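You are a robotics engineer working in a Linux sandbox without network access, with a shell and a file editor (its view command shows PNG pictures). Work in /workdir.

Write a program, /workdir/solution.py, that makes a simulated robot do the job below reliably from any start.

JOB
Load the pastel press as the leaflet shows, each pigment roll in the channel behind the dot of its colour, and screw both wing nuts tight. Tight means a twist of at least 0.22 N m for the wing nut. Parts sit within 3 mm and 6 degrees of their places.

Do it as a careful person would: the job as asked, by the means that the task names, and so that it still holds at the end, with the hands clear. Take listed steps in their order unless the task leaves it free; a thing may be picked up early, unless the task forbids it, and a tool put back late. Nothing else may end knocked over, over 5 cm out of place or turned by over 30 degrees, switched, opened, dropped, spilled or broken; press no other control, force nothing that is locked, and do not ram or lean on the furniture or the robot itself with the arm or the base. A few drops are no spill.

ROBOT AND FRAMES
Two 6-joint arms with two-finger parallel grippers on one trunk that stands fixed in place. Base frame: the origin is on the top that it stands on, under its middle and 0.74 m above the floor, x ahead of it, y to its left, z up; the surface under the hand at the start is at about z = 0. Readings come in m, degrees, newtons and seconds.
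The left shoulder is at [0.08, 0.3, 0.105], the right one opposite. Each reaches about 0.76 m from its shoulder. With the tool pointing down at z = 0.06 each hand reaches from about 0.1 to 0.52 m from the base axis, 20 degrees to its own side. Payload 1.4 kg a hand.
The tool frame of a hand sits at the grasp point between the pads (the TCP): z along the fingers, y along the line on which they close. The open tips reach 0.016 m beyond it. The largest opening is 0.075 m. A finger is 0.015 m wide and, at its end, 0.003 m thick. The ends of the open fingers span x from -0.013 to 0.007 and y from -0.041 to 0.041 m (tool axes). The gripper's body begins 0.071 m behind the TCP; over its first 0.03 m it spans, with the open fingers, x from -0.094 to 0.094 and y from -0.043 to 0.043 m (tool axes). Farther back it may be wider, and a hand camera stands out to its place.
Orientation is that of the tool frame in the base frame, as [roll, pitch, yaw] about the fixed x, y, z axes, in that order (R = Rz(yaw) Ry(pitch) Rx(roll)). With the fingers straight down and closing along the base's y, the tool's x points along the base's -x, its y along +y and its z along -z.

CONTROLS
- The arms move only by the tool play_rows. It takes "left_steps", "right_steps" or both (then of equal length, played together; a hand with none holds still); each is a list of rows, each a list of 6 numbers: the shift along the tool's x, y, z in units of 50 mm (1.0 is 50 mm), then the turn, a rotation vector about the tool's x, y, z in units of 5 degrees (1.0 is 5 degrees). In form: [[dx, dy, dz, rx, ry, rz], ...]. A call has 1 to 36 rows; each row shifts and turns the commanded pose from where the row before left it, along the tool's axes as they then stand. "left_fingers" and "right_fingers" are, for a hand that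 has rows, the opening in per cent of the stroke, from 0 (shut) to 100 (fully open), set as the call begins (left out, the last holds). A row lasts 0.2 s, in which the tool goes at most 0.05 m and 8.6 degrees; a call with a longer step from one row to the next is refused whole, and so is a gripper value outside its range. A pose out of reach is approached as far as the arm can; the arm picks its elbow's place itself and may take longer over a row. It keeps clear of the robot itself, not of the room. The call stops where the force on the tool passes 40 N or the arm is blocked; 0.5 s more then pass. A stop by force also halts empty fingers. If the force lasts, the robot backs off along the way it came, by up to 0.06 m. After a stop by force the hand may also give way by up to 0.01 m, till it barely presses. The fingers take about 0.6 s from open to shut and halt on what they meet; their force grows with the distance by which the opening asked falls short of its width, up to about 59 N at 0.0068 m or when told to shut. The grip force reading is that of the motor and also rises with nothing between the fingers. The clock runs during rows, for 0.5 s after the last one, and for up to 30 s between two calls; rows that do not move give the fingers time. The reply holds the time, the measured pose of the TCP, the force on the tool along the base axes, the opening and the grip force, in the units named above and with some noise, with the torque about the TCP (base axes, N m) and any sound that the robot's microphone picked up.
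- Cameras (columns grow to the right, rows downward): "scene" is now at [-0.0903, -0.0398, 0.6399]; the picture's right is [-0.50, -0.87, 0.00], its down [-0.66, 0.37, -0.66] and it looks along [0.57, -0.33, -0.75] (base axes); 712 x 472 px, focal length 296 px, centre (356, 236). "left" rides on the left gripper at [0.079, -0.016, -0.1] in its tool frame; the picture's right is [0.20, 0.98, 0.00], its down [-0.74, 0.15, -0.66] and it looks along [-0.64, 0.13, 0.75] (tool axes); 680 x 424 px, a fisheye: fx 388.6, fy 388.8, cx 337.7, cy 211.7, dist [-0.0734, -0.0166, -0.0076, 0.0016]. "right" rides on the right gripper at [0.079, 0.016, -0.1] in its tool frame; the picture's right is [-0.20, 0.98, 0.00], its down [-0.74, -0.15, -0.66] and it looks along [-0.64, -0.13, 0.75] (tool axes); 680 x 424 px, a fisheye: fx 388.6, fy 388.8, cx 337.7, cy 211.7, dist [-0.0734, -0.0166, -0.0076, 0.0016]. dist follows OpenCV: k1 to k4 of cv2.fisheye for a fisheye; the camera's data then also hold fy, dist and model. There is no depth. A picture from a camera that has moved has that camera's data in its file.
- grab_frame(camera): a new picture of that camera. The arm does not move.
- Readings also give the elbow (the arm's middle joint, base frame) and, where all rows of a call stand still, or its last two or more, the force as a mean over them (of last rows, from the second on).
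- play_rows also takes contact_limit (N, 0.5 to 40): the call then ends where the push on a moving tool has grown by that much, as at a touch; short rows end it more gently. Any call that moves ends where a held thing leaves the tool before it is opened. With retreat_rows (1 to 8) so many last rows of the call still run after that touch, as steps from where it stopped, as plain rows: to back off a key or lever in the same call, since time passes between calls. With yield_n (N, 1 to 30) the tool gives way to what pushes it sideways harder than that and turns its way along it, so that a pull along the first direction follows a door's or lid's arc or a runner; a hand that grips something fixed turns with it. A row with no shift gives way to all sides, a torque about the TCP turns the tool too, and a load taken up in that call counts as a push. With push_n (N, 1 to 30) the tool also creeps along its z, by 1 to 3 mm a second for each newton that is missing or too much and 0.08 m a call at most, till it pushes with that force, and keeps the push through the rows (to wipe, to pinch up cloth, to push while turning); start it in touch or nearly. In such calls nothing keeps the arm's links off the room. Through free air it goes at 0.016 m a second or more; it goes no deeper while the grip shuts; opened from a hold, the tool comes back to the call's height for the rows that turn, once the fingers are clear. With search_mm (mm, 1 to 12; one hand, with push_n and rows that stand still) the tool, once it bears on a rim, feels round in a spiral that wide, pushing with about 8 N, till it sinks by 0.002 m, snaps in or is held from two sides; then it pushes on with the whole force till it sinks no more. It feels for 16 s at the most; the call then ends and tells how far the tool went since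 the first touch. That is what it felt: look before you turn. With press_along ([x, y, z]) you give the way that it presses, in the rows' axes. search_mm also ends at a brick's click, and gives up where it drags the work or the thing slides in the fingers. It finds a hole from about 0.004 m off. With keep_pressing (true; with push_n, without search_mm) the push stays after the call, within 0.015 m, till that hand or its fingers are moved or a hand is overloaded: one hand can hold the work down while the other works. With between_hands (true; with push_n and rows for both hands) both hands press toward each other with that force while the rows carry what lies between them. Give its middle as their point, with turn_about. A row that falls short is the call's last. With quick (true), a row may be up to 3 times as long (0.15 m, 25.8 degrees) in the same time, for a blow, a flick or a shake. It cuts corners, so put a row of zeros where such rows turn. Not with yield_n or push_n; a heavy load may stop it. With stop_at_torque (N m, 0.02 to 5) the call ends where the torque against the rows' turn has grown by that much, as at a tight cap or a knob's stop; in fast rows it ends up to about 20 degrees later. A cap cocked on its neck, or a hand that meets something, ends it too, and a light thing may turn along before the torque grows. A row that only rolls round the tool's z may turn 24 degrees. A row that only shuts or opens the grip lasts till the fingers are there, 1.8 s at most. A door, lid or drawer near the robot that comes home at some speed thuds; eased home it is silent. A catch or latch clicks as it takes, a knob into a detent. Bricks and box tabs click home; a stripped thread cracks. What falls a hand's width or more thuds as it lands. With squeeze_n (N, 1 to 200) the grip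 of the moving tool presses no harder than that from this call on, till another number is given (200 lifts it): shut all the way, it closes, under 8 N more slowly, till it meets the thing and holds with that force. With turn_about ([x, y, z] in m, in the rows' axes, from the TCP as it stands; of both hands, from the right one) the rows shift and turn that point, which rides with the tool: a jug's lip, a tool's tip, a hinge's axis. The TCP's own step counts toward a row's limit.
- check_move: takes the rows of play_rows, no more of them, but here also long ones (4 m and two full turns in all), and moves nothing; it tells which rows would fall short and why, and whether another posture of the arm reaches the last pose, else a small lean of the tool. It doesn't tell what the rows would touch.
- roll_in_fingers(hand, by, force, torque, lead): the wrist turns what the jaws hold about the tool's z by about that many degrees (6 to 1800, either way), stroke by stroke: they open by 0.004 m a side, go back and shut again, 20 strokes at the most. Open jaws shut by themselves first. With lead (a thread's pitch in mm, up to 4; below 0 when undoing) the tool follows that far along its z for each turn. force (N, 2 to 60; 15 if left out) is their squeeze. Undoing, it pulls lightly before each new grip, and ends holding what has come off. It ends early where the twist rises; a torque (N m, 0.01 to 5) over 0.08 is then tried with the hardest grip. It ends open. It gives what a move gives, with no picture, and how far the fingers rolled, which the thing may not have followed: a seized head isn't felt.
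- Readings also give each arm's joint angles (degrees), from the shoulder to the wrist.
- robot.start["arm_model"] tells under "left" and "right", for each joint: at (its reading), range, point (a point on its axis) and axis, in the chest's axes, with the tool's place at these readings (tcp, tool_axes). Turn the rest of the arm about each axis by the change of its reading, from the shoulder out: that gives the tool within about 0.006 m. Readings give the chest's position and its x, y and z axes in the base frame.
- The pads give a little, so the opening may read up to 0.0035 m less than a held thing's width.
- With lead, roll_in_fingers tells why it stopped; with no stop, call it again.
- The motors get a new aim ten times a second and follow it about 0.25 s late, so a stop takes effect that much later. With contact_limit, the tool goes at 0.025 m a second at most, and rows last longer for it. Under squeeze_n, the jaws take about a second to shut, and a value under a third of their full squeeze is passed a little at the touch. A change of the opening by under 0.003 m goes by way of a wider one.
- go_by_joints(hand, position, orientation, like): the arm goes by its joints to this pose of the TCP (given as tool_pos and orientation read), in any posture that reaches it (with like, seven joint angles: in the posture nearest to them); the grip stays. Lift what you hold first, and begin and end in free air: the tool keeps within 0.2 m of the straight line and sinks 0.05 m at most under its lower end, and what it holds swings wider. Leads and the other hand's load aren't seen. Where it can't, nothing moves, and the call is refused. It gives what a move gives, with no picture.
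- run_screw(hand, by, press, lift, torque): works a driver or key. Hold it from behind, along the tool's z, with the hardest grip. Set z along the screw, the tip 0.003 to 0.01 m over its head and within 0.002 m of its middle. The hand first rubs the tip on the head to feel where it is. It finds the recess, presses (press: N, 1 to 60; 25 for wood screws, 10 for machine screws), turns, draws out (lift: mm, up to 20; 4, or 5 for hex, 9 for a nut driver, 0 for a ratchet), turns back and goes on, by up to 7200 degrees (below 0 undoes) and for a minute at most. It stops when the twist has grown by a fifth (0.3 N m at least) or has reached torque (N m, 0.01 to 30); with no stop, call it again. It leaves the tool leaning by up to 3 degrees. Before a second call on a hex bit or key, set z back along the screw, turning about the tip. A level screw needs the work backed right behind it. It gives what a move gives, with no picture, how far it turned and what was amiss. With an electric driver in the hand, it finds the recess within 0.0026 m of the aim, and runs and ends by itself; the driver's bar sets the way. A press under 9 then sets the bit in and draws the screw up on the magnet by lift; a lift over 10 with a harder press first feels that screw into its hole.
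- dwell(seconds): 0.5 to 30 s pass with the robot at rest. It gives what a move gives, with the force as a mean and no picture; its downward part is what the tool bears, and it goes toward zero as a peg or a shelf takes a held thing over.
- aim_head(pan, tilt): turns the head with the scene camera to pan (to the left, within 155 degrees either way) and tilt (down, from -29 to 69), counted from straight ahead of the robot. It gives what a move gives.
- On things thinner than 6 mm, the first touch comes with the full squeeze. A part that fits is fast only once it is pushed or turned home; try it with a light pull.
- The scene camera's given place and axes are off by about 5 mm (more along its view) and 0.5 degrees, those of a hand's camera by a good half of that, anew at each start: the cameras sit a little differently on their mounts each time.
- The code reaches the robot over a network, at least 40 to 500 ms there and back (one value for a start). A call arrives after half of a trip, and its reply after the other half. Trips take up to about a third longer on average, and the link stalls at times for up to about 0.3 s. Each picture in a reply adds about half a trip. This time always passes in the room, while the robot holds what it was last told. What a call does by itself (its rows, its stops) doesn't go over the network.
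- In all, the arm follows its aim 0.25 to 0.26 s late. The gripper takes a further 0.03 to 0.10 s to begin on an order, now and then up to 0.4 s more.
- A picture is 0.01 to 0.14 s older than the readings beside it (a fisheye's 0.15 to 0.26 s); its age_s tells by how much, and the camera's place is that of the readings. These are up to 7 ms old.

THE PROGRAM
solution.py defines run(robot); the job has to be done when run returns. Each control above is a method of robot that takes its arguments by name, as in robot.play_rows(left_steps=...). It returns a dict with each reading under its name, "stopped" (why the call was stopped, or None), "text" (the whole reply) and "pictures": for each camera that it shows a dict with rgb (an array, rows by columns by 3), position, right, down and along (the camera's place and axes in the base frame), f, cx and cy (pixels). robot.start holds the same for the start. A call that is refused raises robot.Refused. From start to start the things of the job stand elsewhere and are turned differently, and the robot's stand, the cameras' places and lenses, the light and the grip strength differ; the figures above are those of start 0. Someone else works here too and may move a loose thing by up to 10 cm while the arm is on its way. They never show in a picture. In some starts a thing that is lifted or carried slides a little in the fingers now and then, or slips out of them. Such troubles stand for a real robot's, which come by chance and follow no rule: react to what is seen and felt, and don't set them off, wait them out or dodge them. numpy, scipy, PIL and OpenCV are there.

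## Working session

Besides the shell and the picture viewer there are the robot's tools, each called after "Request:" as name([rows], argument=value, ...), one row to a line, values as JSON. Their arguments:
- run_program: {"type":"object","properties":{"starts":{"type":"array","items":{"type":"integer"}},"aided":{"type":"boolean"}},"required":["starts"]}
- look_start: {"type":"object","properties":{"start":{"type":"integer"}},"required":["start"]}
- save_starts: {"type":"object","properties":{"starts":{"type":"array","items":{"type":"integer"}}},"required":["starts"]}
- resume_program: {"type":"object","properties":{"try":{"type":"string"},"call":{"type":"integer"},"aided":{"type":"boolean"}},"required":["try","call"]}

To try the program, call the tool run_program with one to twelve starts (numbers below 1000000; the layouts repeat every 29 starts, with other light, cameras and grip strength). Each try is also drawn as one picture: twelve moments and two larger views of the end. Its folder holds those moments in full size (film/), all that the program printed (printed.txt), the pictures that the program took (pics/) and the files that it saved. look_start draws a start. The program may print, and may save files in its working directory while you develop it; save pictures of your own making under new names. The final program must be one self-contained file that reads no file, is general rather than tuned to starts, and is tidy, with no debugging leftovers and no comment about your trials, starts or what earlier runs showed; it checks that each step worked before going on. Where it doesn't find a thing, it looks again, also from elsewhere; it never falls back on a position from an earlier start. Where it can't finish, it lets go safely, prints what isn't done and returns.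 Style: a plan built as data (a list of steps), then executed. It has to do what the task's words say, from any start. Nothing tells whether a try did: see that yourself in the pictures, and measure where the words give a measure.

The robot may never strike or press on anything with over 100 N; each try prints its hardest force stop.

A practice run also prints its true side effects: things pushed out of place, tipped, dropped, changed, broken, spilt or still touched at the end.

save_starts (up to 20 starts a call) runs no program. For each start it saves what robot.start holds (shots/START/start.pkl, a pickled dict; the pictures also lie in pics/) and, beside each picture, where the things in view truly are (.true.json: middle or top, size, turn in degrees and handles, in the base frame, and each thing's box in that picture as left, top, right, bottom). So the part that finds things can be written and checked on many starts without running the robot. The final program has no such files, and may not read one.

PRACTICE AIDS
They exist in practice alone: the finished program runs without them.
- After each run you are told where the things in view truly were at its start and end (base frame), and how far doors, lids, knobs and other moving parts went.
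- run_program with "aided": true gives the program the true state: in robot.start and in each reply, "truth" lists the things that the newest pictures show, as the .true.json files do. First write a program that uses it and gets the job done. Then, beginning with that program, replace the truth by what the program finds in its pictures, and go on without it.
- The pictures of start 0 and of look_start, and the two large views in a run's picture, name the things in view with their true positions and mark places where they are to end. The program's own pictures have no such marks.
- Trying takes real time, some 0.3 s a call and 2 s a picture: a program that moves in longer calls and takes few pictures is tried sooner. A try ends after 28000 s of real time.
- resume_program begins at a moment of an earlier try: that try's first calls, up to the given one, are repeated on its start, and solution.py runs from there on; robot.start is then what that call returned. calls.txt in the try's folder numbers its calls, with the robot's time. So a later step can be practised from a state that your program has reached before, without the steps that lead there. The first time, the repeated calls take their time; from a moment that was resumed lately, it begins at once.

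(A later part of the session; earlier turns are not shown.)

```bash
cd /workdir; cat src/80_nuts.py src/90_plan.py dev/lab.py
```

```text
# ---------------------------------------------------------------------------------------- nuts

NUT_SEAT = LOWER_SEAT + LOWER_HEIGHT + UPPER_HEIGHT
PITCH = 1.25 * MM
OVER_WINGS = 28 * MM          # the fingertips pass over the wings this much higher than they grip
ROUND_WINGS = 55 * MM         # and clear them at this opening
WING_PLAY = 21 * DEG          # with the hub between the pads, the wings meet them at this angle
WRIST = 10.0                  # N m that the wrist gives for each radian by which it trails
SNUG, TIGHT = 0.35, 0.6       # N m: what a grip on the wings' ends can give, and what is aimed at


def on_stud(job, end, heading, height):
    """The place of a level nut on the axis of the stud at one end of the press."""
    return flat_pose(*apply(job.press(), (end * STUD_X, 0, 0))[:2], heading, height)


def turning_ranges(job, nut, end, heights):
    """The runs of headings over which the hand can work a nut, as (lean, lowest, highest); the handiest first."""
    hand, ranges = job.hand, []
    headings = hand.bearing(on_stud(job, end, 0, 0)[:3, 3]) + np.arange(-90, 91, 5) * DEG
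    for lean in np.arange(15, 61, 5) * DEG:
        def free(heading):
            targets = (on_stud(job, end, heading, height) @ tips_down(lean, 3 * MM) for height in heights)
            return all(hand.grasp_gap(target, ROUND_WINGS, (nut.name, ("stud", end))) > 6 * MM for target in targets)
        runs = [list(run) for ok, run in groupby(headings, free) if ok]
        ranges += [(lean, run[0], run[-1]) for run in runs if len(run) > 3]
    return sorted(ranges, key=lambda run: abs(run[0] - 30 * DEG) - min(run[2] - run[1], 160 * DEG))


def best_stroke(nut_yaw, ranges):
    """The stroke that turns a nut farthest: lean, first and last heading, and how the wings stand to the first.

    Fingers that close with the wings about along them take the hub; with the wings about across
    they take the wings' ends. In between they would wedge, or turn the nut back.
    """
    options = []
    for rank, (lean, low, high) in enumerate(ranges):
        for first in np.arange(high, low + 9 * DEG, -2.5 * DEG):
            wings = (nut_yaw - first + 15 * DEG) % np.pi - 15 * DEG
            if wings < 55 * DEG or abs(wings - np.pi / 2) < 15 * DEG:
                gain = first - low + (max(0, wings - WING_PLAY) if wings < 55 * DEG else 0)
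                options.append((gain - 2 * DEG * rank, lean, first, low, wings))
    if not options:
        raise Trouble("the hand cannot get a grip on a wing nut")
    return max(options)[1:]


def see_on_stud(job, nut, end):
    """Measure how a nut on a stud is turned and how high it sits."""
    view, before = job.look(), job.place(nut)
    job.screen(view, nut)
    places = [on_stud(job, end, yaw_of(before) + turn, before[2, 3]) for turn in np.arange(4) * np.pi / 4]
    fit = best_fit(search_edges(view, nut_outline, place, spread([1.2, 1.2, 1.5], [0.5, 0.5, 20]), 300, 2) for place in places)
    DEV(job, view, "on stud", [(nut_outline, fit.place)], fit=fit, now=untwist(inverse(levelled(before)) @ fit.place), z=fit.place[2, 3] / MM, yaw=yaw_of(fit.place) / DEG % 180)
    if not nut.shows_in(fit):
        raise Trouble(f"the {nut.name} does not show on its stud")
    job.note(nut, on_stud(job, end, yaw_of(fit.place), fit.place[2, 3]))


def start_nut(job, nut, end):
    """Fetch a nut, set it on a stud and give it its first turn."""
    hand = job.hand
    locate(job, nut)
    ranges = turning_ranges(job, nut, end, (STUD_TOP - 8 * MM, STUD_TOP + 15 * MM))
    if not ranges:
        raise Trouble("the stud is out of the arm's reach")
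    options = [(*clearest_grasp(job, nut, [tips_down(lean, 2 * MM)]), low, high) for lean, low, high in ranges]
    merit, grasp, low, high = max(options, key=lambda option: min(option[0], 5 * MM))
    DEV(job, None, "nut plan", merit=merit / MM, lean=180 - tilt_of(grasp) / DEG, span=(high - low) / DEG)
    job.note(nut, job.place(nut) @ flat_pose(0, 0, np.pi * (grasp[0, 2] < 0)))
    grasp = flat_pose(0, 0, np.pi * (grasp[0, 2] < 0)) @ grasp
    pick(job, nut, lambda place: levelled(place) @ grasp, (45 * MM, 22 * MM))

    def at(heading, height, aside=(0, 0)):
        return on_stud(job, end, heading, STUD_TOP + height) @ shift(*aside) @ inverse(job.held)
    hand.go(hand.above(at(high, 0), 25 * MM), margin=15 * MM)
    check_hold(job, job.look())
    hand.move(at(high, 8 * MM), 5 * MM)
    for aside in np.array([(0, 0), (0, 0), (1.5, 0), (-1.5, 0), (0, 1.5), (0, -1.5), (3, 0), (-3, 0)]) * MM:
        check_hold(job, job.look())
        hand.arrive(at(high, 3 * MM, aside), 0.5 * MM, job.held[:3, 3])
        hand.move(at(high, -10 * MM, aside), 1.5 * MM, free=False)
        DEV(job, None, "nut down", now=untwist(inverse(on_stud(job, end, high, STUD_TOP)) @ job.place(nut)), F=hand.force())
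        if job.place(nut)[2, 3] < STUD_TOP - 2.5 * MM:
            break
        hand.move(at(high, 8 * MM), 3 * MM, free=False)
    else:
        raise Trouble(f"the {nut.name} does not go onto its stud")
    path = [hand.arm.solve(at(heading, -10 * MM))[0] for heading in np.linspace(high, low, 2 + int((high - low) / (6 * DEG)))]
    job.release()
    nut.fitted = True
    hand.run(path, free=False)
    job.note(nut, on_stud(job, end, low, STUD_TOP - 4.5 * MM))
    let_go(job, ROUND_WINGS, OVER_WINGS)


def stroke(job, nut, end, ranges):
    """Grip a nut afresh and turn it on; gives the twist that it took."""
    hand = job.hand

    def at(heading):
        return on_stud(job, end, heading, max(job.place(nut)[2, 3], NUT_SEAT)) @ tips_down(lean, 3 * MM)

    def turn(headings, **options):
        try:
            hand.run([hand.arm.solve(at(heading))[0] for heading in headings], free=False, **options)
        except Stop as stop:
            if "torque" not in str(stop):
                raise
            return headings[-1] + wrap(yaw_of(hand.tool() @ inverse(at(headings[-1])))), 0.0
        return headings[-1], -WRIST * hand.miss(at(headings[-1]))[5]
    lean, first, low, wings = best_stroke(yaw_of(job.place(nut)), ranges)
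    hand.go(hand.above(at(first), OVER_WINGS), ROUND_WINGS, 8 * MM)
    see_on_stud(job, nut, end)
    lean, first, low, wings = best_stroke(yaw_of(job.place(nut)), ranges)
    if np.abs(hand.miss(at(first))[3:]).max() > 8 * DEG:
        hand.go(hand.above(at(first), OVER_WINGS), ROUND_WINGS, 8 * MM)
    hand.move(at(first), 7 * MM, free=False)
    by_hub = wings < 55 * DEG
    sweep = np.linspace(first, low, 2 + int((first - low) / (7.5 * DEG)))
    heading, twist_now = turn([first] * 2 + list(sweep), opening=0, stop_at_torque=SNUG)
    DEV(job, None, "   swept", left=(heading - low) / DEG, twist=twist_now, T=hand.torque()[2], opening=hand.opening() / MM)
    while heading > low + 2 * DEG and twist_now < (TIGHT if by_hub else SNUG):
        heading, twist_now = turn(np.linspace(heading, max(low, heading - (6 if twist_now > 0.2 else 9) * DEG), 3)[1:])
        DEV(job, None, "   turn", left=(heading - low) / DEG, twist=twist_now, T=hand.torque()[2], opening=hand.opening() / MM)
    wings = WING_PLAY if by_hub and twist_now > 0.2 else min(wings, WING_PLAY) if by_hub else wings
    job.note(nut, on_stud(job, end, heading + wings, job.place(nut)[2, 3] - PITCH * (first - heading) / (2 * np.pi)))
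    DEV(job, None, "stroke", lean=lean / DEG, wings=wings / DEG, turned=(first - heading) / DEG, twist=twist_now)
    let_go(job, ROUND_WINGS, OVER_WINGS)
    return twist_now


def tighten(job, nut, end):
    """Turn a nut on, stroke by stroke, till it is down and tight."""
    ranges, snug = turning_ranges(job, nut, end, (NUT_SEAT + 2 * MM, STUD_TOP + 10 * MM)), 0
    DEV(job, None, "ranges", ranges=np.array([(lean, high - low) for lean, low, high in ranges[:4]]) / DEG)
    for _ in range(100):
        twist_now = stroke(job, nut, end, ranges)
        snug += twist_now > SNUG
        if twist_now > TIGHT or snug > 2:
            see_on_stud(job, nut, end)
            if job.place(nut)[2, 3] > NUT_SEAT + 2.5 * MM:
                raise Trouble(f"the {nut.name} binds before it is down")
            return
    raise Trouble(f"the {nut.name} does not come tight")


def fit_nut(job, nut, far):
    """Screw a nut tight on the stud that is farther from the arm, or on the nearer one."""
    end = int(np.sign(np.cos(yaw_of(job.press()) - job.hand.bearing(job.press()[:3, 3])))) * (1 if far else -1)
    bearing = job.hand.bearing(on_stud(job, end, 0, 0)[:3, 3])
    make_way(job, [on_stud(job, end, bearing + turn, NUT_SEAT) @ tips_down(40 * DEG, 0) for turn in (-20 * DEG, 0, 20 * DEG)])
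    if not nut.fitted:
        start_nut(job, nut, end)
    tighten(job, nut, end)


# ---------------------------------------------------------------------------------------- plan

ATTEMPTS = 5


def recover(job):
    """After a step has failed: put back what is still in the fingers, and draw the hand clear."""
    hand, part = job.hand, job.holding
    if hand is None:
        return
    if part is not None and abs(hand.opening() - part.WIDTH) < 3.5 * MM:
        back = job.press() @ job.taken_at
        hand.move(hand.above(hand.tool(), 60 * MM), 6 * MM, free=False)
        hand.go(hand.above(back, 30 * MM), margin=15 * MM)
        hand.move(back, 4 * MM, free=False)
    elif part is not None:
        fallen = levelled(job.place(part))
        job.release()
        job.note(part, raised(fallen, BOARD_TOP - part.low[2] * MM - fallen[2, 3]))
    let_go(job, min(OPEN, max(hand.opening() + 15 * MM, ROUND_WINGS)), 45 * MM)


def park(job):
    job.hand.grip(OPEN)
    job.hand.run(job.hand.route(job.hand.lifted(job.hand.joints(), 0.22), 15 * MM))


def plan(job):
    first, second = job.nuts
    return [
        ("find the press", find_press),
        ("find the leaflet", locate_leaflet),
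        ("calibrate the hand", calibrate),
        ("read the dots", read_dots),
        ("look over the parts", survey),
        ("set the lower mould on the studs", fit_mould, job.lower),
        ("lay the first roll", lay_roll),
        ("lay the second roll", lay_roll),
        ("lay the third roll", lay_roll),
        ("set the upper mould on the studs", fit_mould, job.upper),
        ("screw the far wing nut tight", fit_nut, first, True),
        ("screw the near wing nut tight", fit_nut, second, False),
        ("try the far wing nut again", fit_nut, first, True),
        ("try the near wing nut again", fit_nut, second, False),
        ("take the hand away", park),
    ]


def carry_out(job, name, step, *arguments):
    """Do one step, trying again after a failure; tells whether it worked."""
    for _ in range(ATTEMPTS):
        try:
            step(job, *arguments)
            return True
        except (Trouble, job.robot.Refused) as trouble:
            print(f"{name}: {trouble}")
            DEV(job, None, "TROUBLE", why=f"{name}: {trouble}")
        for _ in range(2):
            try:
                recover(job)
                break
            except (Trouble, job.robot.Refused) as trouble:
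                print(f"while drawing back: {trouble}")
                DEV(job, None, "TROUBLE", why=f"recover: {trouble}")
    return False


def run(robot):
    job = Job(robot)
    steps = plan(job)
    for index, step in enumerate(steps):
        if not carry_out(job, *step):
            print("Not done: " + "; ".join(name for name, *_ in steps[index:]))
            return
    print("The press is loaded and both wing nuts are tight.")
"""dev harness: call counting, logging, checkpoints"""
import dv
from dv import *
import time,re
RUN=os.path.basename(os.getcwd()); START=int(re.search(r'start(\d+)',RUN).group(1)) if 'start' in RUN else -1
LOG=open('log.txt','a',buffering=1) if START>=0 else sys.stdout
def log(*a): print(*a,file=LOG)
class Spy:
    def __init__(s,robot,n=0): s.r=robot; s.n=n; s.start=robot.start; s.Refused=robot.Refused; s.truth={}; s.note(robot.start)
    def note(s,r):
        for t in r.get('truth') or []: s.truth.setdefault(t['name'],[])
        names={t['name'] for t in r.get('truth') or []}
        for n in names: s.truth[n]=[t for t in r['truth'] if t['name']==n]
    def __getattr__(s,k):
        if k.startswith('__') or k=='r': raise AttributeError(k)
        f=getattr(s.r,k)
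        def g(**kw):
            s.n+=1; r=f(**kw); s.note(r)
            if r.get('stopped'): log('   STOP',s.n,r['stopped'])
            for l in r.get('text','').split('\n'):
                if k!='grab_frame' and l and not re.match(r'(time_s|left|right|chest|head)',l): log('   text',s.n,l)
            return r
        return g
    def __getstate__(s): return {}
def save(name,robot,*things):
    os.makedirs('/workdir/ck',exist_ok=True); pickle.dump((robot.n,robot.truth,things),open(f'/workdir/ck/{START}_{name}.pkl','wb')); log('CHECKPOINT',name,robot.n)
def restore(name,robot):
    n,truth,things=pickle.load(open(f'/workdir/ck/{START}_{name}.pkl','rb')); spy=Spy(robot,n); spy.truth={**truth,**spy.truth}
    for t in things:
        if hasattr(t,'robot'): t.robot=spy
        if getattr(t,'hand',None): t.hand.robot=spy
    return (spy,*things)
def shot(robot,view,items,tag=''):
    os.makedirs('dbg',exist_ok=True); cv2.imwrite(f'dbg/{robot.n:04d}{tag}.jpg',draw(view,items,k=2,full=True,gamma=.8),[1,80])
def keep(robot,view,**kw):
    os.makedirs('views',exist_ok=True); d={k:v for k,v in view.__dict__.items() if k not in('channels','edge_distances')}; pickle.dump((d,kw),open(f'views/{robot.n:04d}.pkl','wb'))
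def load_view(f):
    d,kw=pickle.load(open(f,'rb')); v=View(dict(rgb=d['rgb'],right=[1,0,0],down=[0,1,0],along=[0,0,1],position=[0,0,0],f=1,cx=0,cy=0)); v.__dict__.update(d); return v,kw
def true_place(t,dz): return flat_pose(*t['centre'][:2],t['yaw']*DEG,t['centre'][2]-dz)
NAMES={'lower mould':'lower mould','upper mould':'steel-backed upper mould','red roll':'red pigment roll','blue roll':'blue pigment roll','yellow roll':'yellow pigment roll','first wing nut':'wing nut','second wing nut':'wing nut'}
def _dev(job,view,tag,items=(),**kw):
    r=job.robot; f=kw.pop('fit',None); part=kw.pop('part',None)
    for k in ('by','miss','now','spot'):
        if k in kw: kw[k]=np.r_[kw[k][:3]/MM,kw[k][3:]/DEG]
    if part is not None and 'press work board' in r.truth and NAMES[part.name] in r.truth:
        b=r.truth['press work board'][0]; C=job.press()@inverse(flat_pose(*b['centre'][:2],b['yaw']*DEG)); c=apply(f.place,part.middle)
        kw['true']=min([(apply(C,t['centre'])-c)/MM for t in r.truth[NAMES[part.name]]],key=np.linalg.norm)
    log(r.n,tag,*([f'share {f.share:.2f} n {f.count}'] if f else []),*[f'{k}='+(np.array2string(np.asarray(v,float),precision=1 if k in('by','miss','now','spot','true','F','off') else 3,separator=' ').replace('\n','') if not isinstance(v,str) else v) for k,v in kw.items()])
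    if view is not None:
        shot(r,view,items,tag.replace(' ','_')); keep(r,view,tag=tag,truth=r.truth,press=job.press() if job.hand else None,leaflet=job.leaflet,items=[p for _,p in items])
dv.DEV=_dev
def status(hand,T,tag=''):
    log(tag,hand.robot.n,'miss',hand.miss(T,(0,0,0),np.r_[[1/MM]*3,[1/DEG]*3]),'F',hand.force(),hand.torque(),'load',round(hand.load,3),'open',hand.opening())
def truth_place(job,name,k=0,t=None):
    """true place (underside origin) in the calibrated frame"""
    T=job.robot.truth; b=T['press work board'][0]; B=flat_pose(*b['centre'][:2],b['yaw']*DEG)
    t=t or (T[name][k] if name in T else [t for t in truth_of(START%29) if t['name']==name][k])
    return job.press()@inverse(B)@true_place(t,t['size'][2]/2)
def block(v,place,h): v.blocks.append((place,np.array([-.0845,-.0305,-.0015]),np.array([.0845,.0305,h+.0015])))
def find(job,shape,T,D,tag='',draws=1500,v=None):
    v=v or job.hand.look(); f=search_edges(v,shape,T,D,draws); _dev(job,v,tag,[(shape,f.place)],fit=f,moved=six(inverse(T)@f.place).round(1)); return f.place

def guarded(f):
    def run(robot):
        try: f(robot)
        except Exception as e:
            import traceback; log(traceback.format_exc()); print('FAILED',type(e).__name__,e)
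    return run
def steps(robot,first=0,last=99,ck=None):
    if first or ck: robot,job=restore(ck or f's{first}',robot)
    else: job=Job(Spy(robot))
    t0=time.process_time()
    for i,step in enumerate(plan(job)):
        if not first<=i<=last: continue
        if i>=5: save(f's{i}',job.robot,job)
        log('STEP',i,step[0],'cpu',round(time.process_time()-t0))
        if not carry_out(job,*step): print('NOT DONE',i,step[0]); return
    if last<99: save(f's{last+1}',job.robot,job)
    print('done, cpu',round(time.process_time()-t0)); return job
```

```bash
cd /workdir; cat src/20_view.py src/30_shapes.py
```

```text
# -------------------------------------------------------------------------------------- vision

class View:
    """One picture with its lens, the camera's pose and a mask of what the robot hides."""

    def __init__(self, picture):
        self.rgb = np.asarray(picture["rgb"])
        self.height, self.width = self.rgb.shape[:2]
        axes = np.array([picture["right"], picture["down"], picture["along"]]).T
        self.read_pose = pose(squared_up(axes), picture["position"])
        self.pose = self.read_pose
        self.focal = np.array([picture["f"], picture.get("fy", picture["f"])])
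        self.centre = np.array([picture["cx"], picture["cy"]])
        self.lens = picture.get("dist")
        self.hidden = np.zeros((self.height, self.width), bool)
        self.blocks = []
        red, green, blue = np.moveaxis(self.rgb.astype(np.float32), 2, 0)
        self.channels = np.dstack([red + green + blue, 4 * (red - green), 1.5 * (red + green) - 3 * blue])

    def _bent(self, angle):
        square, k = angle * angle, self.lens
        return angle * (1 + square * (k[0] + square * (k[1] + square * (k[2] + square * k[3]))))

    def pixels(self, points):
        """Where points, given in the camera's axes, show in the picture."""
        p = np.asarray(points, float)
        if self.lens is None:
            return p[..., :2] / np.maximum(p[..., 2:], 1e-3) * self.focal + self.centre
        radius = np.hypot(p[..., 0], p[..., 1]) + 1e-12
        angle = np.minimum(np.arctan2(radius, p[..., 2]), 1.25)
        return p[..., :2] * (self._bent(angle) / radius)[..., None] * self.focal + self.centre

    def project(self, points):
        return self.pixels(apply(inverse(self.pose), points))

    def rays(self, pixels):
        """The directions of pixels, in the camera's axes."""
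        m = (np.asarray(pixels, float) - self.centre) / self.focal
        if self.lens is None:
            return unit(np.concatenate([m, np.ones_like(m[..., :1])], -1))
        radius, table = np.linalg.norm(m, axis=-1) + 1e-12, np.linspace(0, 1.25, 400)
        angle = np.interp(radius, self._bent(table), table)
        return np.concatenate([m * (np.sin(angle) / radius)[..., None], np.cos(angle)[..., None]], -1)

    def on_plane(self, pixels, height):
        ray = self.rays(pixels) @ self.pose[:3, :3].T
        return self.pose[:3, 3] + ray * (height - self.pose[2, 3]) / np.minimum(ray[..., 2:], -1e-3)

    def shows(self, pixels, border=3):
        u, v = pixels[..., 0], pixels[..., 1]
        inside = (u > border) & (u < self.width - 1 - border) & (v > border) & (v < self.height - 1 - border)
        rows = np.clip(np.rint(v), 0, self.height - 1).astype(int)
        columns = np.clip(np.rint(u), 0, self.width - 1).astype(int)
        return inside & ~self.hidden[rows, columns]

    def sample(self, pixels, image=None, smooth=cv2.INTER_LINEAR):
        image = self.channels if image is None else image
        grid = np.asarray(pixels, np.float32).reshape(len(pixels), -1, 2)
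        found = cv2.remap(image, grid, None, smooth, borderMode=cv2.BORDER_REPLICATE)
        return found.reshape(pixels.shape[:-1] + image.shape[2:])

    def nearest_edges(self, pixels, normals, reach, signs):
        """For each pixel, the offset along its normal of the best edge near it, and its contrast."""
        steps = np.arange(-reach - 1.5, reach + 1.51, 0.5)
        tangents = normals[:, ::-1] * (1, -1)
        grid = (pixels[:, None, None] + steps[:, None, None] * normals[:, None, None]
                + np.array([-1.0, 0.0, 1.0])[:, None] * tangents[:, None, None])
        profile = self.sample(grid, smooth=cv2.INTER_CUBIC).mean(2)
        profile /= (profile[..., 0].mean(1) + 30)[:, None, None]
        slope, steps = (profile[:, 4:] - profile[:, :-4]) / 2, steps[2:-2]
        signed = np.maximum(np.einsum("nsc,nc->ns", slope, signs), 0)
        size = np.where(signs.any(1)[:, None], signed, np.linalg.norm(slope, axis=2))
        peaks = (size[:, 1:-1] > size[:, :-2]) & (size[:, 1:-1] >= size[:, 2:])
        merit = np.sqrt(size[:, 1:-1]) * peaks * np.exp(-2 * (steps[1:-1] / reach) ** 2)
        n, k = np.arange(len(pixels)), merit.argmax(1) + 1
        before, top, after = size[n, k - 1], size[n, k], size[n, k + 1]
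        nudge = np.clip((before - after) / np.minimum(before - 2 * top + after, -1e-9), -1, 1)
        return steps[k] + nudge / 4, top * (merit.max(1) > 0)

    @cached_property
    def edge_distances(self):
        """For each of eight directions, every pixel's distance from an edge that runs that way."""
        soft = cv2.GaussianBlur(self.channels, (0, 0), 1.0)
        light = soft[..., :1] + 30
        dx, dy = (cv2.Sobel(soft, cv2.CV_32F, *order, scale=0.125) / light for order in ((1, 0), (0, 1)))
        angle = np.arctan2(2 * (dx * dy).sum(2), (dx * dx - dy * dy).sum(2)) / 2
        size = np.sqrt((dx * dx + dy * dy).sum(2)) * 1000
        edges = cv2.Canny((size * np.cos(angle)).astype(np.int16), (size * np.sin(angle)).astype(np.int16),
                          15, 35, L2gradient=True) > 0
        near = [edges & ~self.hidden & (np.abs(wrap(angle - k * np.pi / 8, np.pi)) < 20 * DEG) for k in range(8)]
        return np.dstack([cv2.distanceTransform((~m).astype(np.uint8), cv2.DIST_L2, 3) for m in near])


class Outline:
    """Points on the edges of a thing, in mm and in its own axes, as seen from one place.

    `inside` gives the colour change expected on stepping across an edge to its left as seen from
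    the camera, in the view's three channels; without it any change will do.
    """

    def __init__(self):
        self.parts = []

    def add(self, points, tangents, keep=True, inside=(0, 0, 0)):
        points = np.asarray(points, float)
        rows = np.hstack([points * MM, np.broadcast_to(unit(tangents), points.shape),
                          np.broadcast_to(unit(inside), points.shape)])
        self.parts.append(rows[np.broadcast_to(keep, len(points))])

    def line(self, a, b, step=4.0, **options):
        a, b = np.array(a, float), np.array(b, float)
        count = max(1, round(np.linalg.norm(b - a) / step))
        self.add(a + (np.arange(count) + 0.5)[:, None] / count * (b - a), b - a, **options)

    def arc(self, centre, radius, count=16, middle=0.0, span=2 * np.pi, **options):
        angle = middle + ((np.arange(count) + 0.5) / count - 0.5) * span
        c, s, zero = np.cos(angle), np.sin(angle), np.zeros(count)
        self.add(np.add(centre, radius * np.stack([c, s, zero], 1)), np.stack([-s, c, zero], 1), **options)

    def column(self, eye, x, y, radius, bottom, top, step=3.0, **options):
        """The two sides of an upright cylinder; returns the direction from it to the eye."""
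        facing = np.arctan2(eye[1] - y, eye[0] - x)
        distance = np.hypot(eye[0] - x, eye[1] - y)
        if distance > 3 * radius:
            for way in (1, -1):
                angle = facing + way * np.arccos(radius / distance)
                foot = (x + radius * np.cos(angle), y + radius * np.sin(angle))
                ends = [(*foot, bottom), (*foot, top)][::way]
                self.line(*ends, step, **options)
        return facing

    def rim(self, eye, x0, x1, y0, y1, z, step=4.0, which="all", sides=(0, 1, 2, 3), **options):
        """A level rectangle: all sides, those that face the eye ("near") or the others ("far")."""
        corners = [(x0, y0, z), (x1, y0, z), (x1, y1, z), (x0, y1, z)]
        near = [eye[1] < y0, eye[0] > x1, eye[1] > y1, eye[0] < x0]
        for i in sides:
            if which == "all" or near[i] == (which == "near"):
                self.line(corners[i], corners[(i + 1) % 4], step, **options)

    def silhouette(self, eye, bodies, step=2.0, **options):
        """The outer edge of some convex bodies together, each given by its corners."""
        ahead = unit(-eye)
        right = unit(cross(ahead, np.eye(3)[np.abs(ahead).argmin()]))

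        def flat(points):
            local = (points - eye) @ np.array([right, cross(ahead, right), ahead]).T
            return (1000 * local[:, :2] / local[:, 2:]).astype(np.float32)
        hulls = [body[cv2.convexHull(flat(body), clockwise=True, returnPoints=False).ravel()] for body in bodies]
        for hull in hulls:
            sides = np.roll(hull, -1, 0) - hull
            lengths = np.linalg.norm(np.cross(sides, ahead), axis=1) + 1e-9
            ends = np.cumsum(lengths)
            marks = np.arange(step / 2, ends[-1], step)
            side = np.searchsorted(ends, marks)
            points = hull[side] + sides[side] * (1 - (ends[side] - marks) / lengths[side])[:, None]
            keep = np.ones(len(points), bool)
            for other in (flat(other) for other in hulls if other is not hull):
                along, to = unit(np.roll(other, -1, 0) - other), flat(points)[:, None] - other
                keep &= (along[:, 0] * to[..., 1] - along[:, 1] * to[..., 0]).max(1) > 3
            self.add(points, sides[side], keep, **options)

    def behind(self, eye, low, high):
        """Drop the points so far that a box hides."""
        rows = self.rows()
        self.parts = [rows[~box_hides(eye * MM, rows[:, :3], np.multiply(low, MM), np.multiply(high, MM))]]

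    def rows(self):
        return np.vstack(self.parts) if self.parts else np.zeros((0, 9))


def box_hides(eye, points, low, high):
    ray = points - eye
    ray = np.where(np.abs(ray) < 1e-9, 1e-9, ray)
    a, b = (low - eye) / ray, (high - eye) / ray
    enters, leaves = np.minimum(a, b).max(1), np.maximum(a, b).min(1)
    return (enters < leaves) & (leaves > 0) & (enters < 1 - 0.5 * MM / np.linalg.norm(ray, axis=1))


def seen_edges(view, shape, place):
    """The points of a shape at `place` that the view shows: points, pixels, normals, signs."""
    relative = inverse(view.pose) @ place
    rows = shape(inverse(relative)[:3, 3] / MM).rows()
    points = rows[:, :3]
    in_camera = apply(relative, points)
    pixels = view.pixels(in_camera)
    keep = (in_camera[:, 2] > 0.02) & view.shows(pixels)
    for frame, low, high in view.blocks:
        into = inverse(frame)
        keep &= ~box_hides(apply(into, view.pose[:3, 3]), apply(into @ place, points), low, high)
    along = unit(view.pixels(apply(relative, points + 0.2 * MM * rows[:, 3:6])) - pixels)
    return points[keep], pixels[keep], along[keep, ::-1] * (1, -1), rows[keep, 6:]


@dataclass
class Fit:
    """A pose found in a picture, what the picture says about it, and how well the edges agree."""
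    place: np.ndarray
    information: np.ndarray
    share: float = 0.0
    count: int = 0
    score: float = -np.inf

    def noise(self):
        """The covariance of the pose, allowing for errors that neighbouring edge points share."""
        vague = np.linalg.inv(spread([100] * 3, [30] * 3))
        return 4 * np.linalg.inv(self.information + vague) + spread([0.1] * 3, [0.04] * 3)


def best_fit(fits):
    return max(fits, key=lambda fit: fit.score)


def fit_edges(view, shape, expected, doubt, start=None, reaches=(8, 5, 3, 2, 2)):
    """Move a shape from `start` onto the picture's edges, held near `expected` by the covariance."""
    place = expected if start is None else start
    stiffness = np.linalg.inv(doubt)
    to_camera = inverse(view.pose)
    for reach in reaches:
        points, pixels, normals, signs = seen_edges(view, shape, place)
        if len(points) < 8:
            return Fit(expected, np.zeros((6, 6)))
        offsets, contrast = view.nearest_edges(pixels, normals, reach, signs)
        targets = pixels + offsets[:, None] * normals
        trust = np.clip((contrast - 0.015) / 0.08, 0, 1)
        for _ in range(3):
            relative = to_camera @ place
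            in_camera = apply(relative, points)
            here = view.pixels(in_camera)
            moved = view.pixels(in_camera[:, None] + 1e-5 * relative[:3, :3].T)
            slope = np.einsum("nkc,nc->nk", moved - here[:, None], normals) / 1e-5
            jacobian = np.hstack([slope, np.cross(points, slope)])
            miss = ((here - targets) * normals).sum(1)
            weight = trust / (1 + (miss / (0.25 * reach)) ** 2) / (0.35 * reach) ** 2
            information = jacobian.T @ (jacobian * weight[:, None])
            away = untwist(inverse(expected) @ place)
            pull = jacobian.T @ (weight * miss) + stiffness @ away
            place = place @ twist(-np.linalg.solve(information + stiffness, pull))
    agree = (contrast > 0.025) * np.exp(-(miss / 0.9) ** 2)
    return Fit(place, information, float(agree.mean()), len(points), float(agree.sum() - away @ stiffness @ away / 2))


def rough_scores(view, rows, expected, twists, tolerance):
    """How well outline points lie on edges, for many small moves away from a pose at once."""
    relative = inverse(view.pose) @ expected
    turns = relative[:3, :3] @ Rotation.from_rotvec(twists[:, 3:]).as_matrix()
    points = rows[:, :3] @ turns.transpose(0, 2, 1) + apply(relative, twists[:, :3])[:, None]
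    pixels = view.pixels(points)
    along = view.pixels(points + MM * rows[:, 3:6] @ turns.transpose(0, 2, 1)) - pixels
    way = np.rint(np.arctan2(-along[..., 0], along[..., 1]) * 8 / np.pi).astype(int) % 8
    u, v = np.moveaxis(np.clip(np.rint(pixels), 0, (view.width - 1, view.height - 1)).astype(int), 2, 0)
    closeness = np.maximum(0, 1 - view.edge_distances[v, u, way] / tolerance)
    return np.where(view.shows(pixels), closeness, 0.25).mean(1)


def search_edges(view, shape, expected, doubt, draws=1500, tries=5):
    """Scatter poses as the covariance allows, close in on the best and fit the most promising."""
    random, root = np.random.default_rng(0), np.linalg.cholesky(doubt)
    rows = shape(apply(inverse(expected), view.pose[:3, 3]) / MM).rows()
    rows = rows[random.permutation(len(rows))[:90]]
    twists = random.normal(size=(draws, 6)) @ root.T
    for tolerance, scatter in ((14, 0.25), (8, 0.1), (5, 0.04)):
        best = twists[np.argsort(-rough_scores(view, rows, expected, twists, tolerance))[:draws // 30]]
        twists = np.vstack([best, np.repeat(best, 15, 0) + scatter * random.normal(size=(15 * len(best), 6)) @ root.T])
    starts = [np.zeros(6)]
    for draw in twists[np.argsort(-rough_scores(view, rows, expected, twists, 4))]:
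        if len(starts) < tries and all(np.linalg.norm(np.linalg.solve(root, draw - s)) > 0.8 for s in starts):
            starts.append(draw)
    return best_fit(fit_edges(view, shape, expected, doubt, expected @ twist(start)) for start in starts)


# -------------------------------------------------------------------------------------- shapes
# Outlines are in mm. The press's axes: origin on the table midway between the studs, x along them
# towards the tray. A mould's and a nut's: origin in the middle of the underside, x lengthwise.

OPEN = 75.0 * MM
BOARD_TOP, BOARD_HALF = 10.0 * MM, np.array([380, 150]) * MM
BED_TOP, LOWER_SEAT = 23.4 * MM, 24.0 * MM
STUD_X = 69.0 * MM
STUD_TOP = 74.0 * MM
CHANNEL_PITCH = 34.5 * MM
DOT_Y = -41.7 * MM
MOULD_LENGTH, MOULD_WIDTH = 166.0 * MM, 58.0 * MM
LOWER_HEIGHT, UPPER_HEIGHT = 18.0 * MM, 20.0 * MM
ROLL_RADIUS, ROLL_LENGTH = 8.0 * MM, 45.0 * MM
TRAY = (172, 348, -5, 75)                        # mm
SHEET_HEIGHT, SHEET_SLANT = 305, 60 * DEG        # the leaflet, in mm up from its foot
DARKER, LIGHTER = (-1, 0, 0), (1, 0, 0)

# The corners of one finger, outwards from its pad: the tip's outer, inner and back corner, the
# kink and the shoulder on its outer side, and a point far up the pad's back edge.
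FINGER = np.array([(6.4, 2.7, 15.5), (5.4, 0.2, 15.7), (-6.1, -0.2, 14.2),
                   (6.5, 7.5, -12.1), (6.4, 20.9, -44.1), (-41.9, 1.65, -25.9)])


def fingers_outline(opening):
    def shape(eye):
        outline = Outline()
        for way in (1, -1):
            outer, inner, back, kink, shoulder, heel = (FINGER + (0, opening / MM / 2, 0)) * (1, way, 1)
            edges = [(kink, shoulder, 4), (outer, kink, 4), (inner, outer, 1), (back, inner, 3), (heel, back, 4)]
            for a, b, step in edges:
                outline.line(*(b, a)[::way], step, inside=DARKER)
        return outline
    return shape


def fingers_mask(view, tool, opening):
    """What the fingers, their carriers and the lens's rim hide in a hand's picture."""
    mask = np.zeros(view.hidden.shape, np.uint8)
    base = np.array([(7, 26, -52), (7, 25, -72), (7, -2, -72), (-50, -1, -60)])
    parts = [FINGER[:4], np.vstack([FINGER[2:], base])]
    for way in (1, -1):
        for part in parts:
            corners = (part + (0, opening / MM / 2, 0)) * (1, way, 1) * MM
            edges = corners[:, None, None] + np.linspace(0, 1, 7)[:, None] * (corners[:, None] - corners[:, None, None])
            for a in view.project(apply(tool, edges.reshape(-1, 3))).reshape(len(corners), -1, 2):
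                cv2.fillConvexPoly(mask, cv2.convexHull(a.astype(np.int32)), 1)
    carrier = np.stack([np.full(9, 9.0), np.linspace(-65, 65, 9), np.full(9, -64.0)], 1) * MM
    line = view.project(apply(tool, carrier))
    cv2.fillPoly(mask, [np.vstack([line, (line[-1, 0], 500), (line[0, 0], 500)]).astype(np.int32)], 1)
    rows, columns = np.mgrid[:view.height, :view.width]
    return (cv2.dilate(mask, np.ones((7, 7), np.uint8)) > 0) | (np.hypot(columns - view.centre[0], rows - view.centre[1]) > 350)


def press_outline(eye):
    """The bed with its dots and studs, and the four cleats round it."""
    outline, top = Outline(), BED_TOP / MM
    outline.rim(eye, -95, 95, -52, 40, top, which="far")
    for x in (-CHANNEL_PITCH, 0, CHANNEL_PITCH):
        outline.arc((x / MM, DOT_Y / MM, top), 7.1, 20)
    outline.rim(eye, -60.6, 60.6, -67.3, -53, 18, 5, sides=(0, 1, 3))
    outline.rim(eye, -60.6, 60.6, 41, 55.3, 18, 5, sides=(1, 2, 3))
    outline.rim(eye, 96, 110.8, -52.5, 40.5, 18, 5, sides=(0, 1, 2))
    outline.rim(eye, -110.8, -96, -52.5, 40.5, 18, 5, sides=(0, 2, 3))
    outline.behind(eye, (-95, -52, 10), (95, 40, top - 0.1))
    studs = (-STUD_X / MM, STUD_X / MM)
    for x in studs:
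        outline.behind(eye, (x - 5, -5, 20), (x + 5, 5, 76))
    for x in studs:
        facing = outline.column(eye, x, 0, 4.0, 27, 71)
        outline.arc((x, 0, top), 4.0, 5, facing, 2.0)
        outline.arc((x, 0, STUD_TOP / MM), 3.1, 5, facing + np.pi, 2.0)
    return outline


def slab_outline(eye, height):
    outline, a, b = Outline(), MOULD_LENGTH / MM / 2, MOULD_WIDTH / MM / 2
    outline.rim(eye, -a, a, -b, b, 0, which="near")
    outline.rim(eye, -a, a, -b, b, height, which="far")
    for x in (-a, a):
        for y in (-b, b):
            if eye[0] / x > 1 or eye[1] / y > 1:
                outline.line((x, y, 0), (x, y, height))
    return outline, (-a, a, -b, b)


def lower_outline(eye):
    top = LOWER_HEIGHT / MM
    outline, sides = slab_outline(eye, top)
    outline.rim(eye, *sides, top, which="near", inside=LIGHTER)
    for x in (-STUD_X, STUD_X):
        outline.arc((x / MM, 0, top), 4.2, inside=DARKER)
    for x in np.array([-1, 0, 1]) * CHANNEL_PITCH / MM:
        outline.rim(eye, x - 8.4, x + 8.4, -23.7, 23.7, top, inside=DARKER)
    return outline


def upper_outline(eye):
    top = UPPER_HEIGHT / MM
    outline, sides = slab_outline(eye, top)
    outline.rim(eye, *sides, top - 2, which="near")
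    for x in (-STUD_X, STUD_X):
        outline.arc((x / MM, 0, top), 4.4)
    return outline


def ring(radius, z):
    angles = np.arange(24) * np.pi / 12
    return np.stack([radius * np.cos(angles), radius * np.sin(angles), np.full(24, z)], 1)


WING = np.array([(x, y, z) for x, z in ((7, 2.2), (20.4, 9.4), (20.5, 22.3), (17.9, 24.9), (12.5, 24.6), (7, 10))
                 for y in (-1.8, 1.8)])
NUT_BODIES = [np.vstack([ring(8.8, 0), ring(8.8, 10.9)]), WING, WING * (-1, 1, 1)]
ROLL_BODY = np.vstack([ring(6.5, -22.5), ring(7.9, -20.5), ring(7.9, 20.5), ring(6.5, 22.5)])[:, [0, 2, 1]]


def nut_outline(eye):
    outline = Outline()
    outline.silhouette(eye, NUT_BODIES, 1.5, inside=(0, 0, 1))
    return outline


def roll_outline(colour, eye):
    outline = Outline()
    outline.silhouette(eye, [ROLL_BODY], 2.0, inside={"red": (0, 1, 0), "yellow": (0, -0.3, 1), "blue": (0, -0.3, -1)}[colour])
    return outline
```

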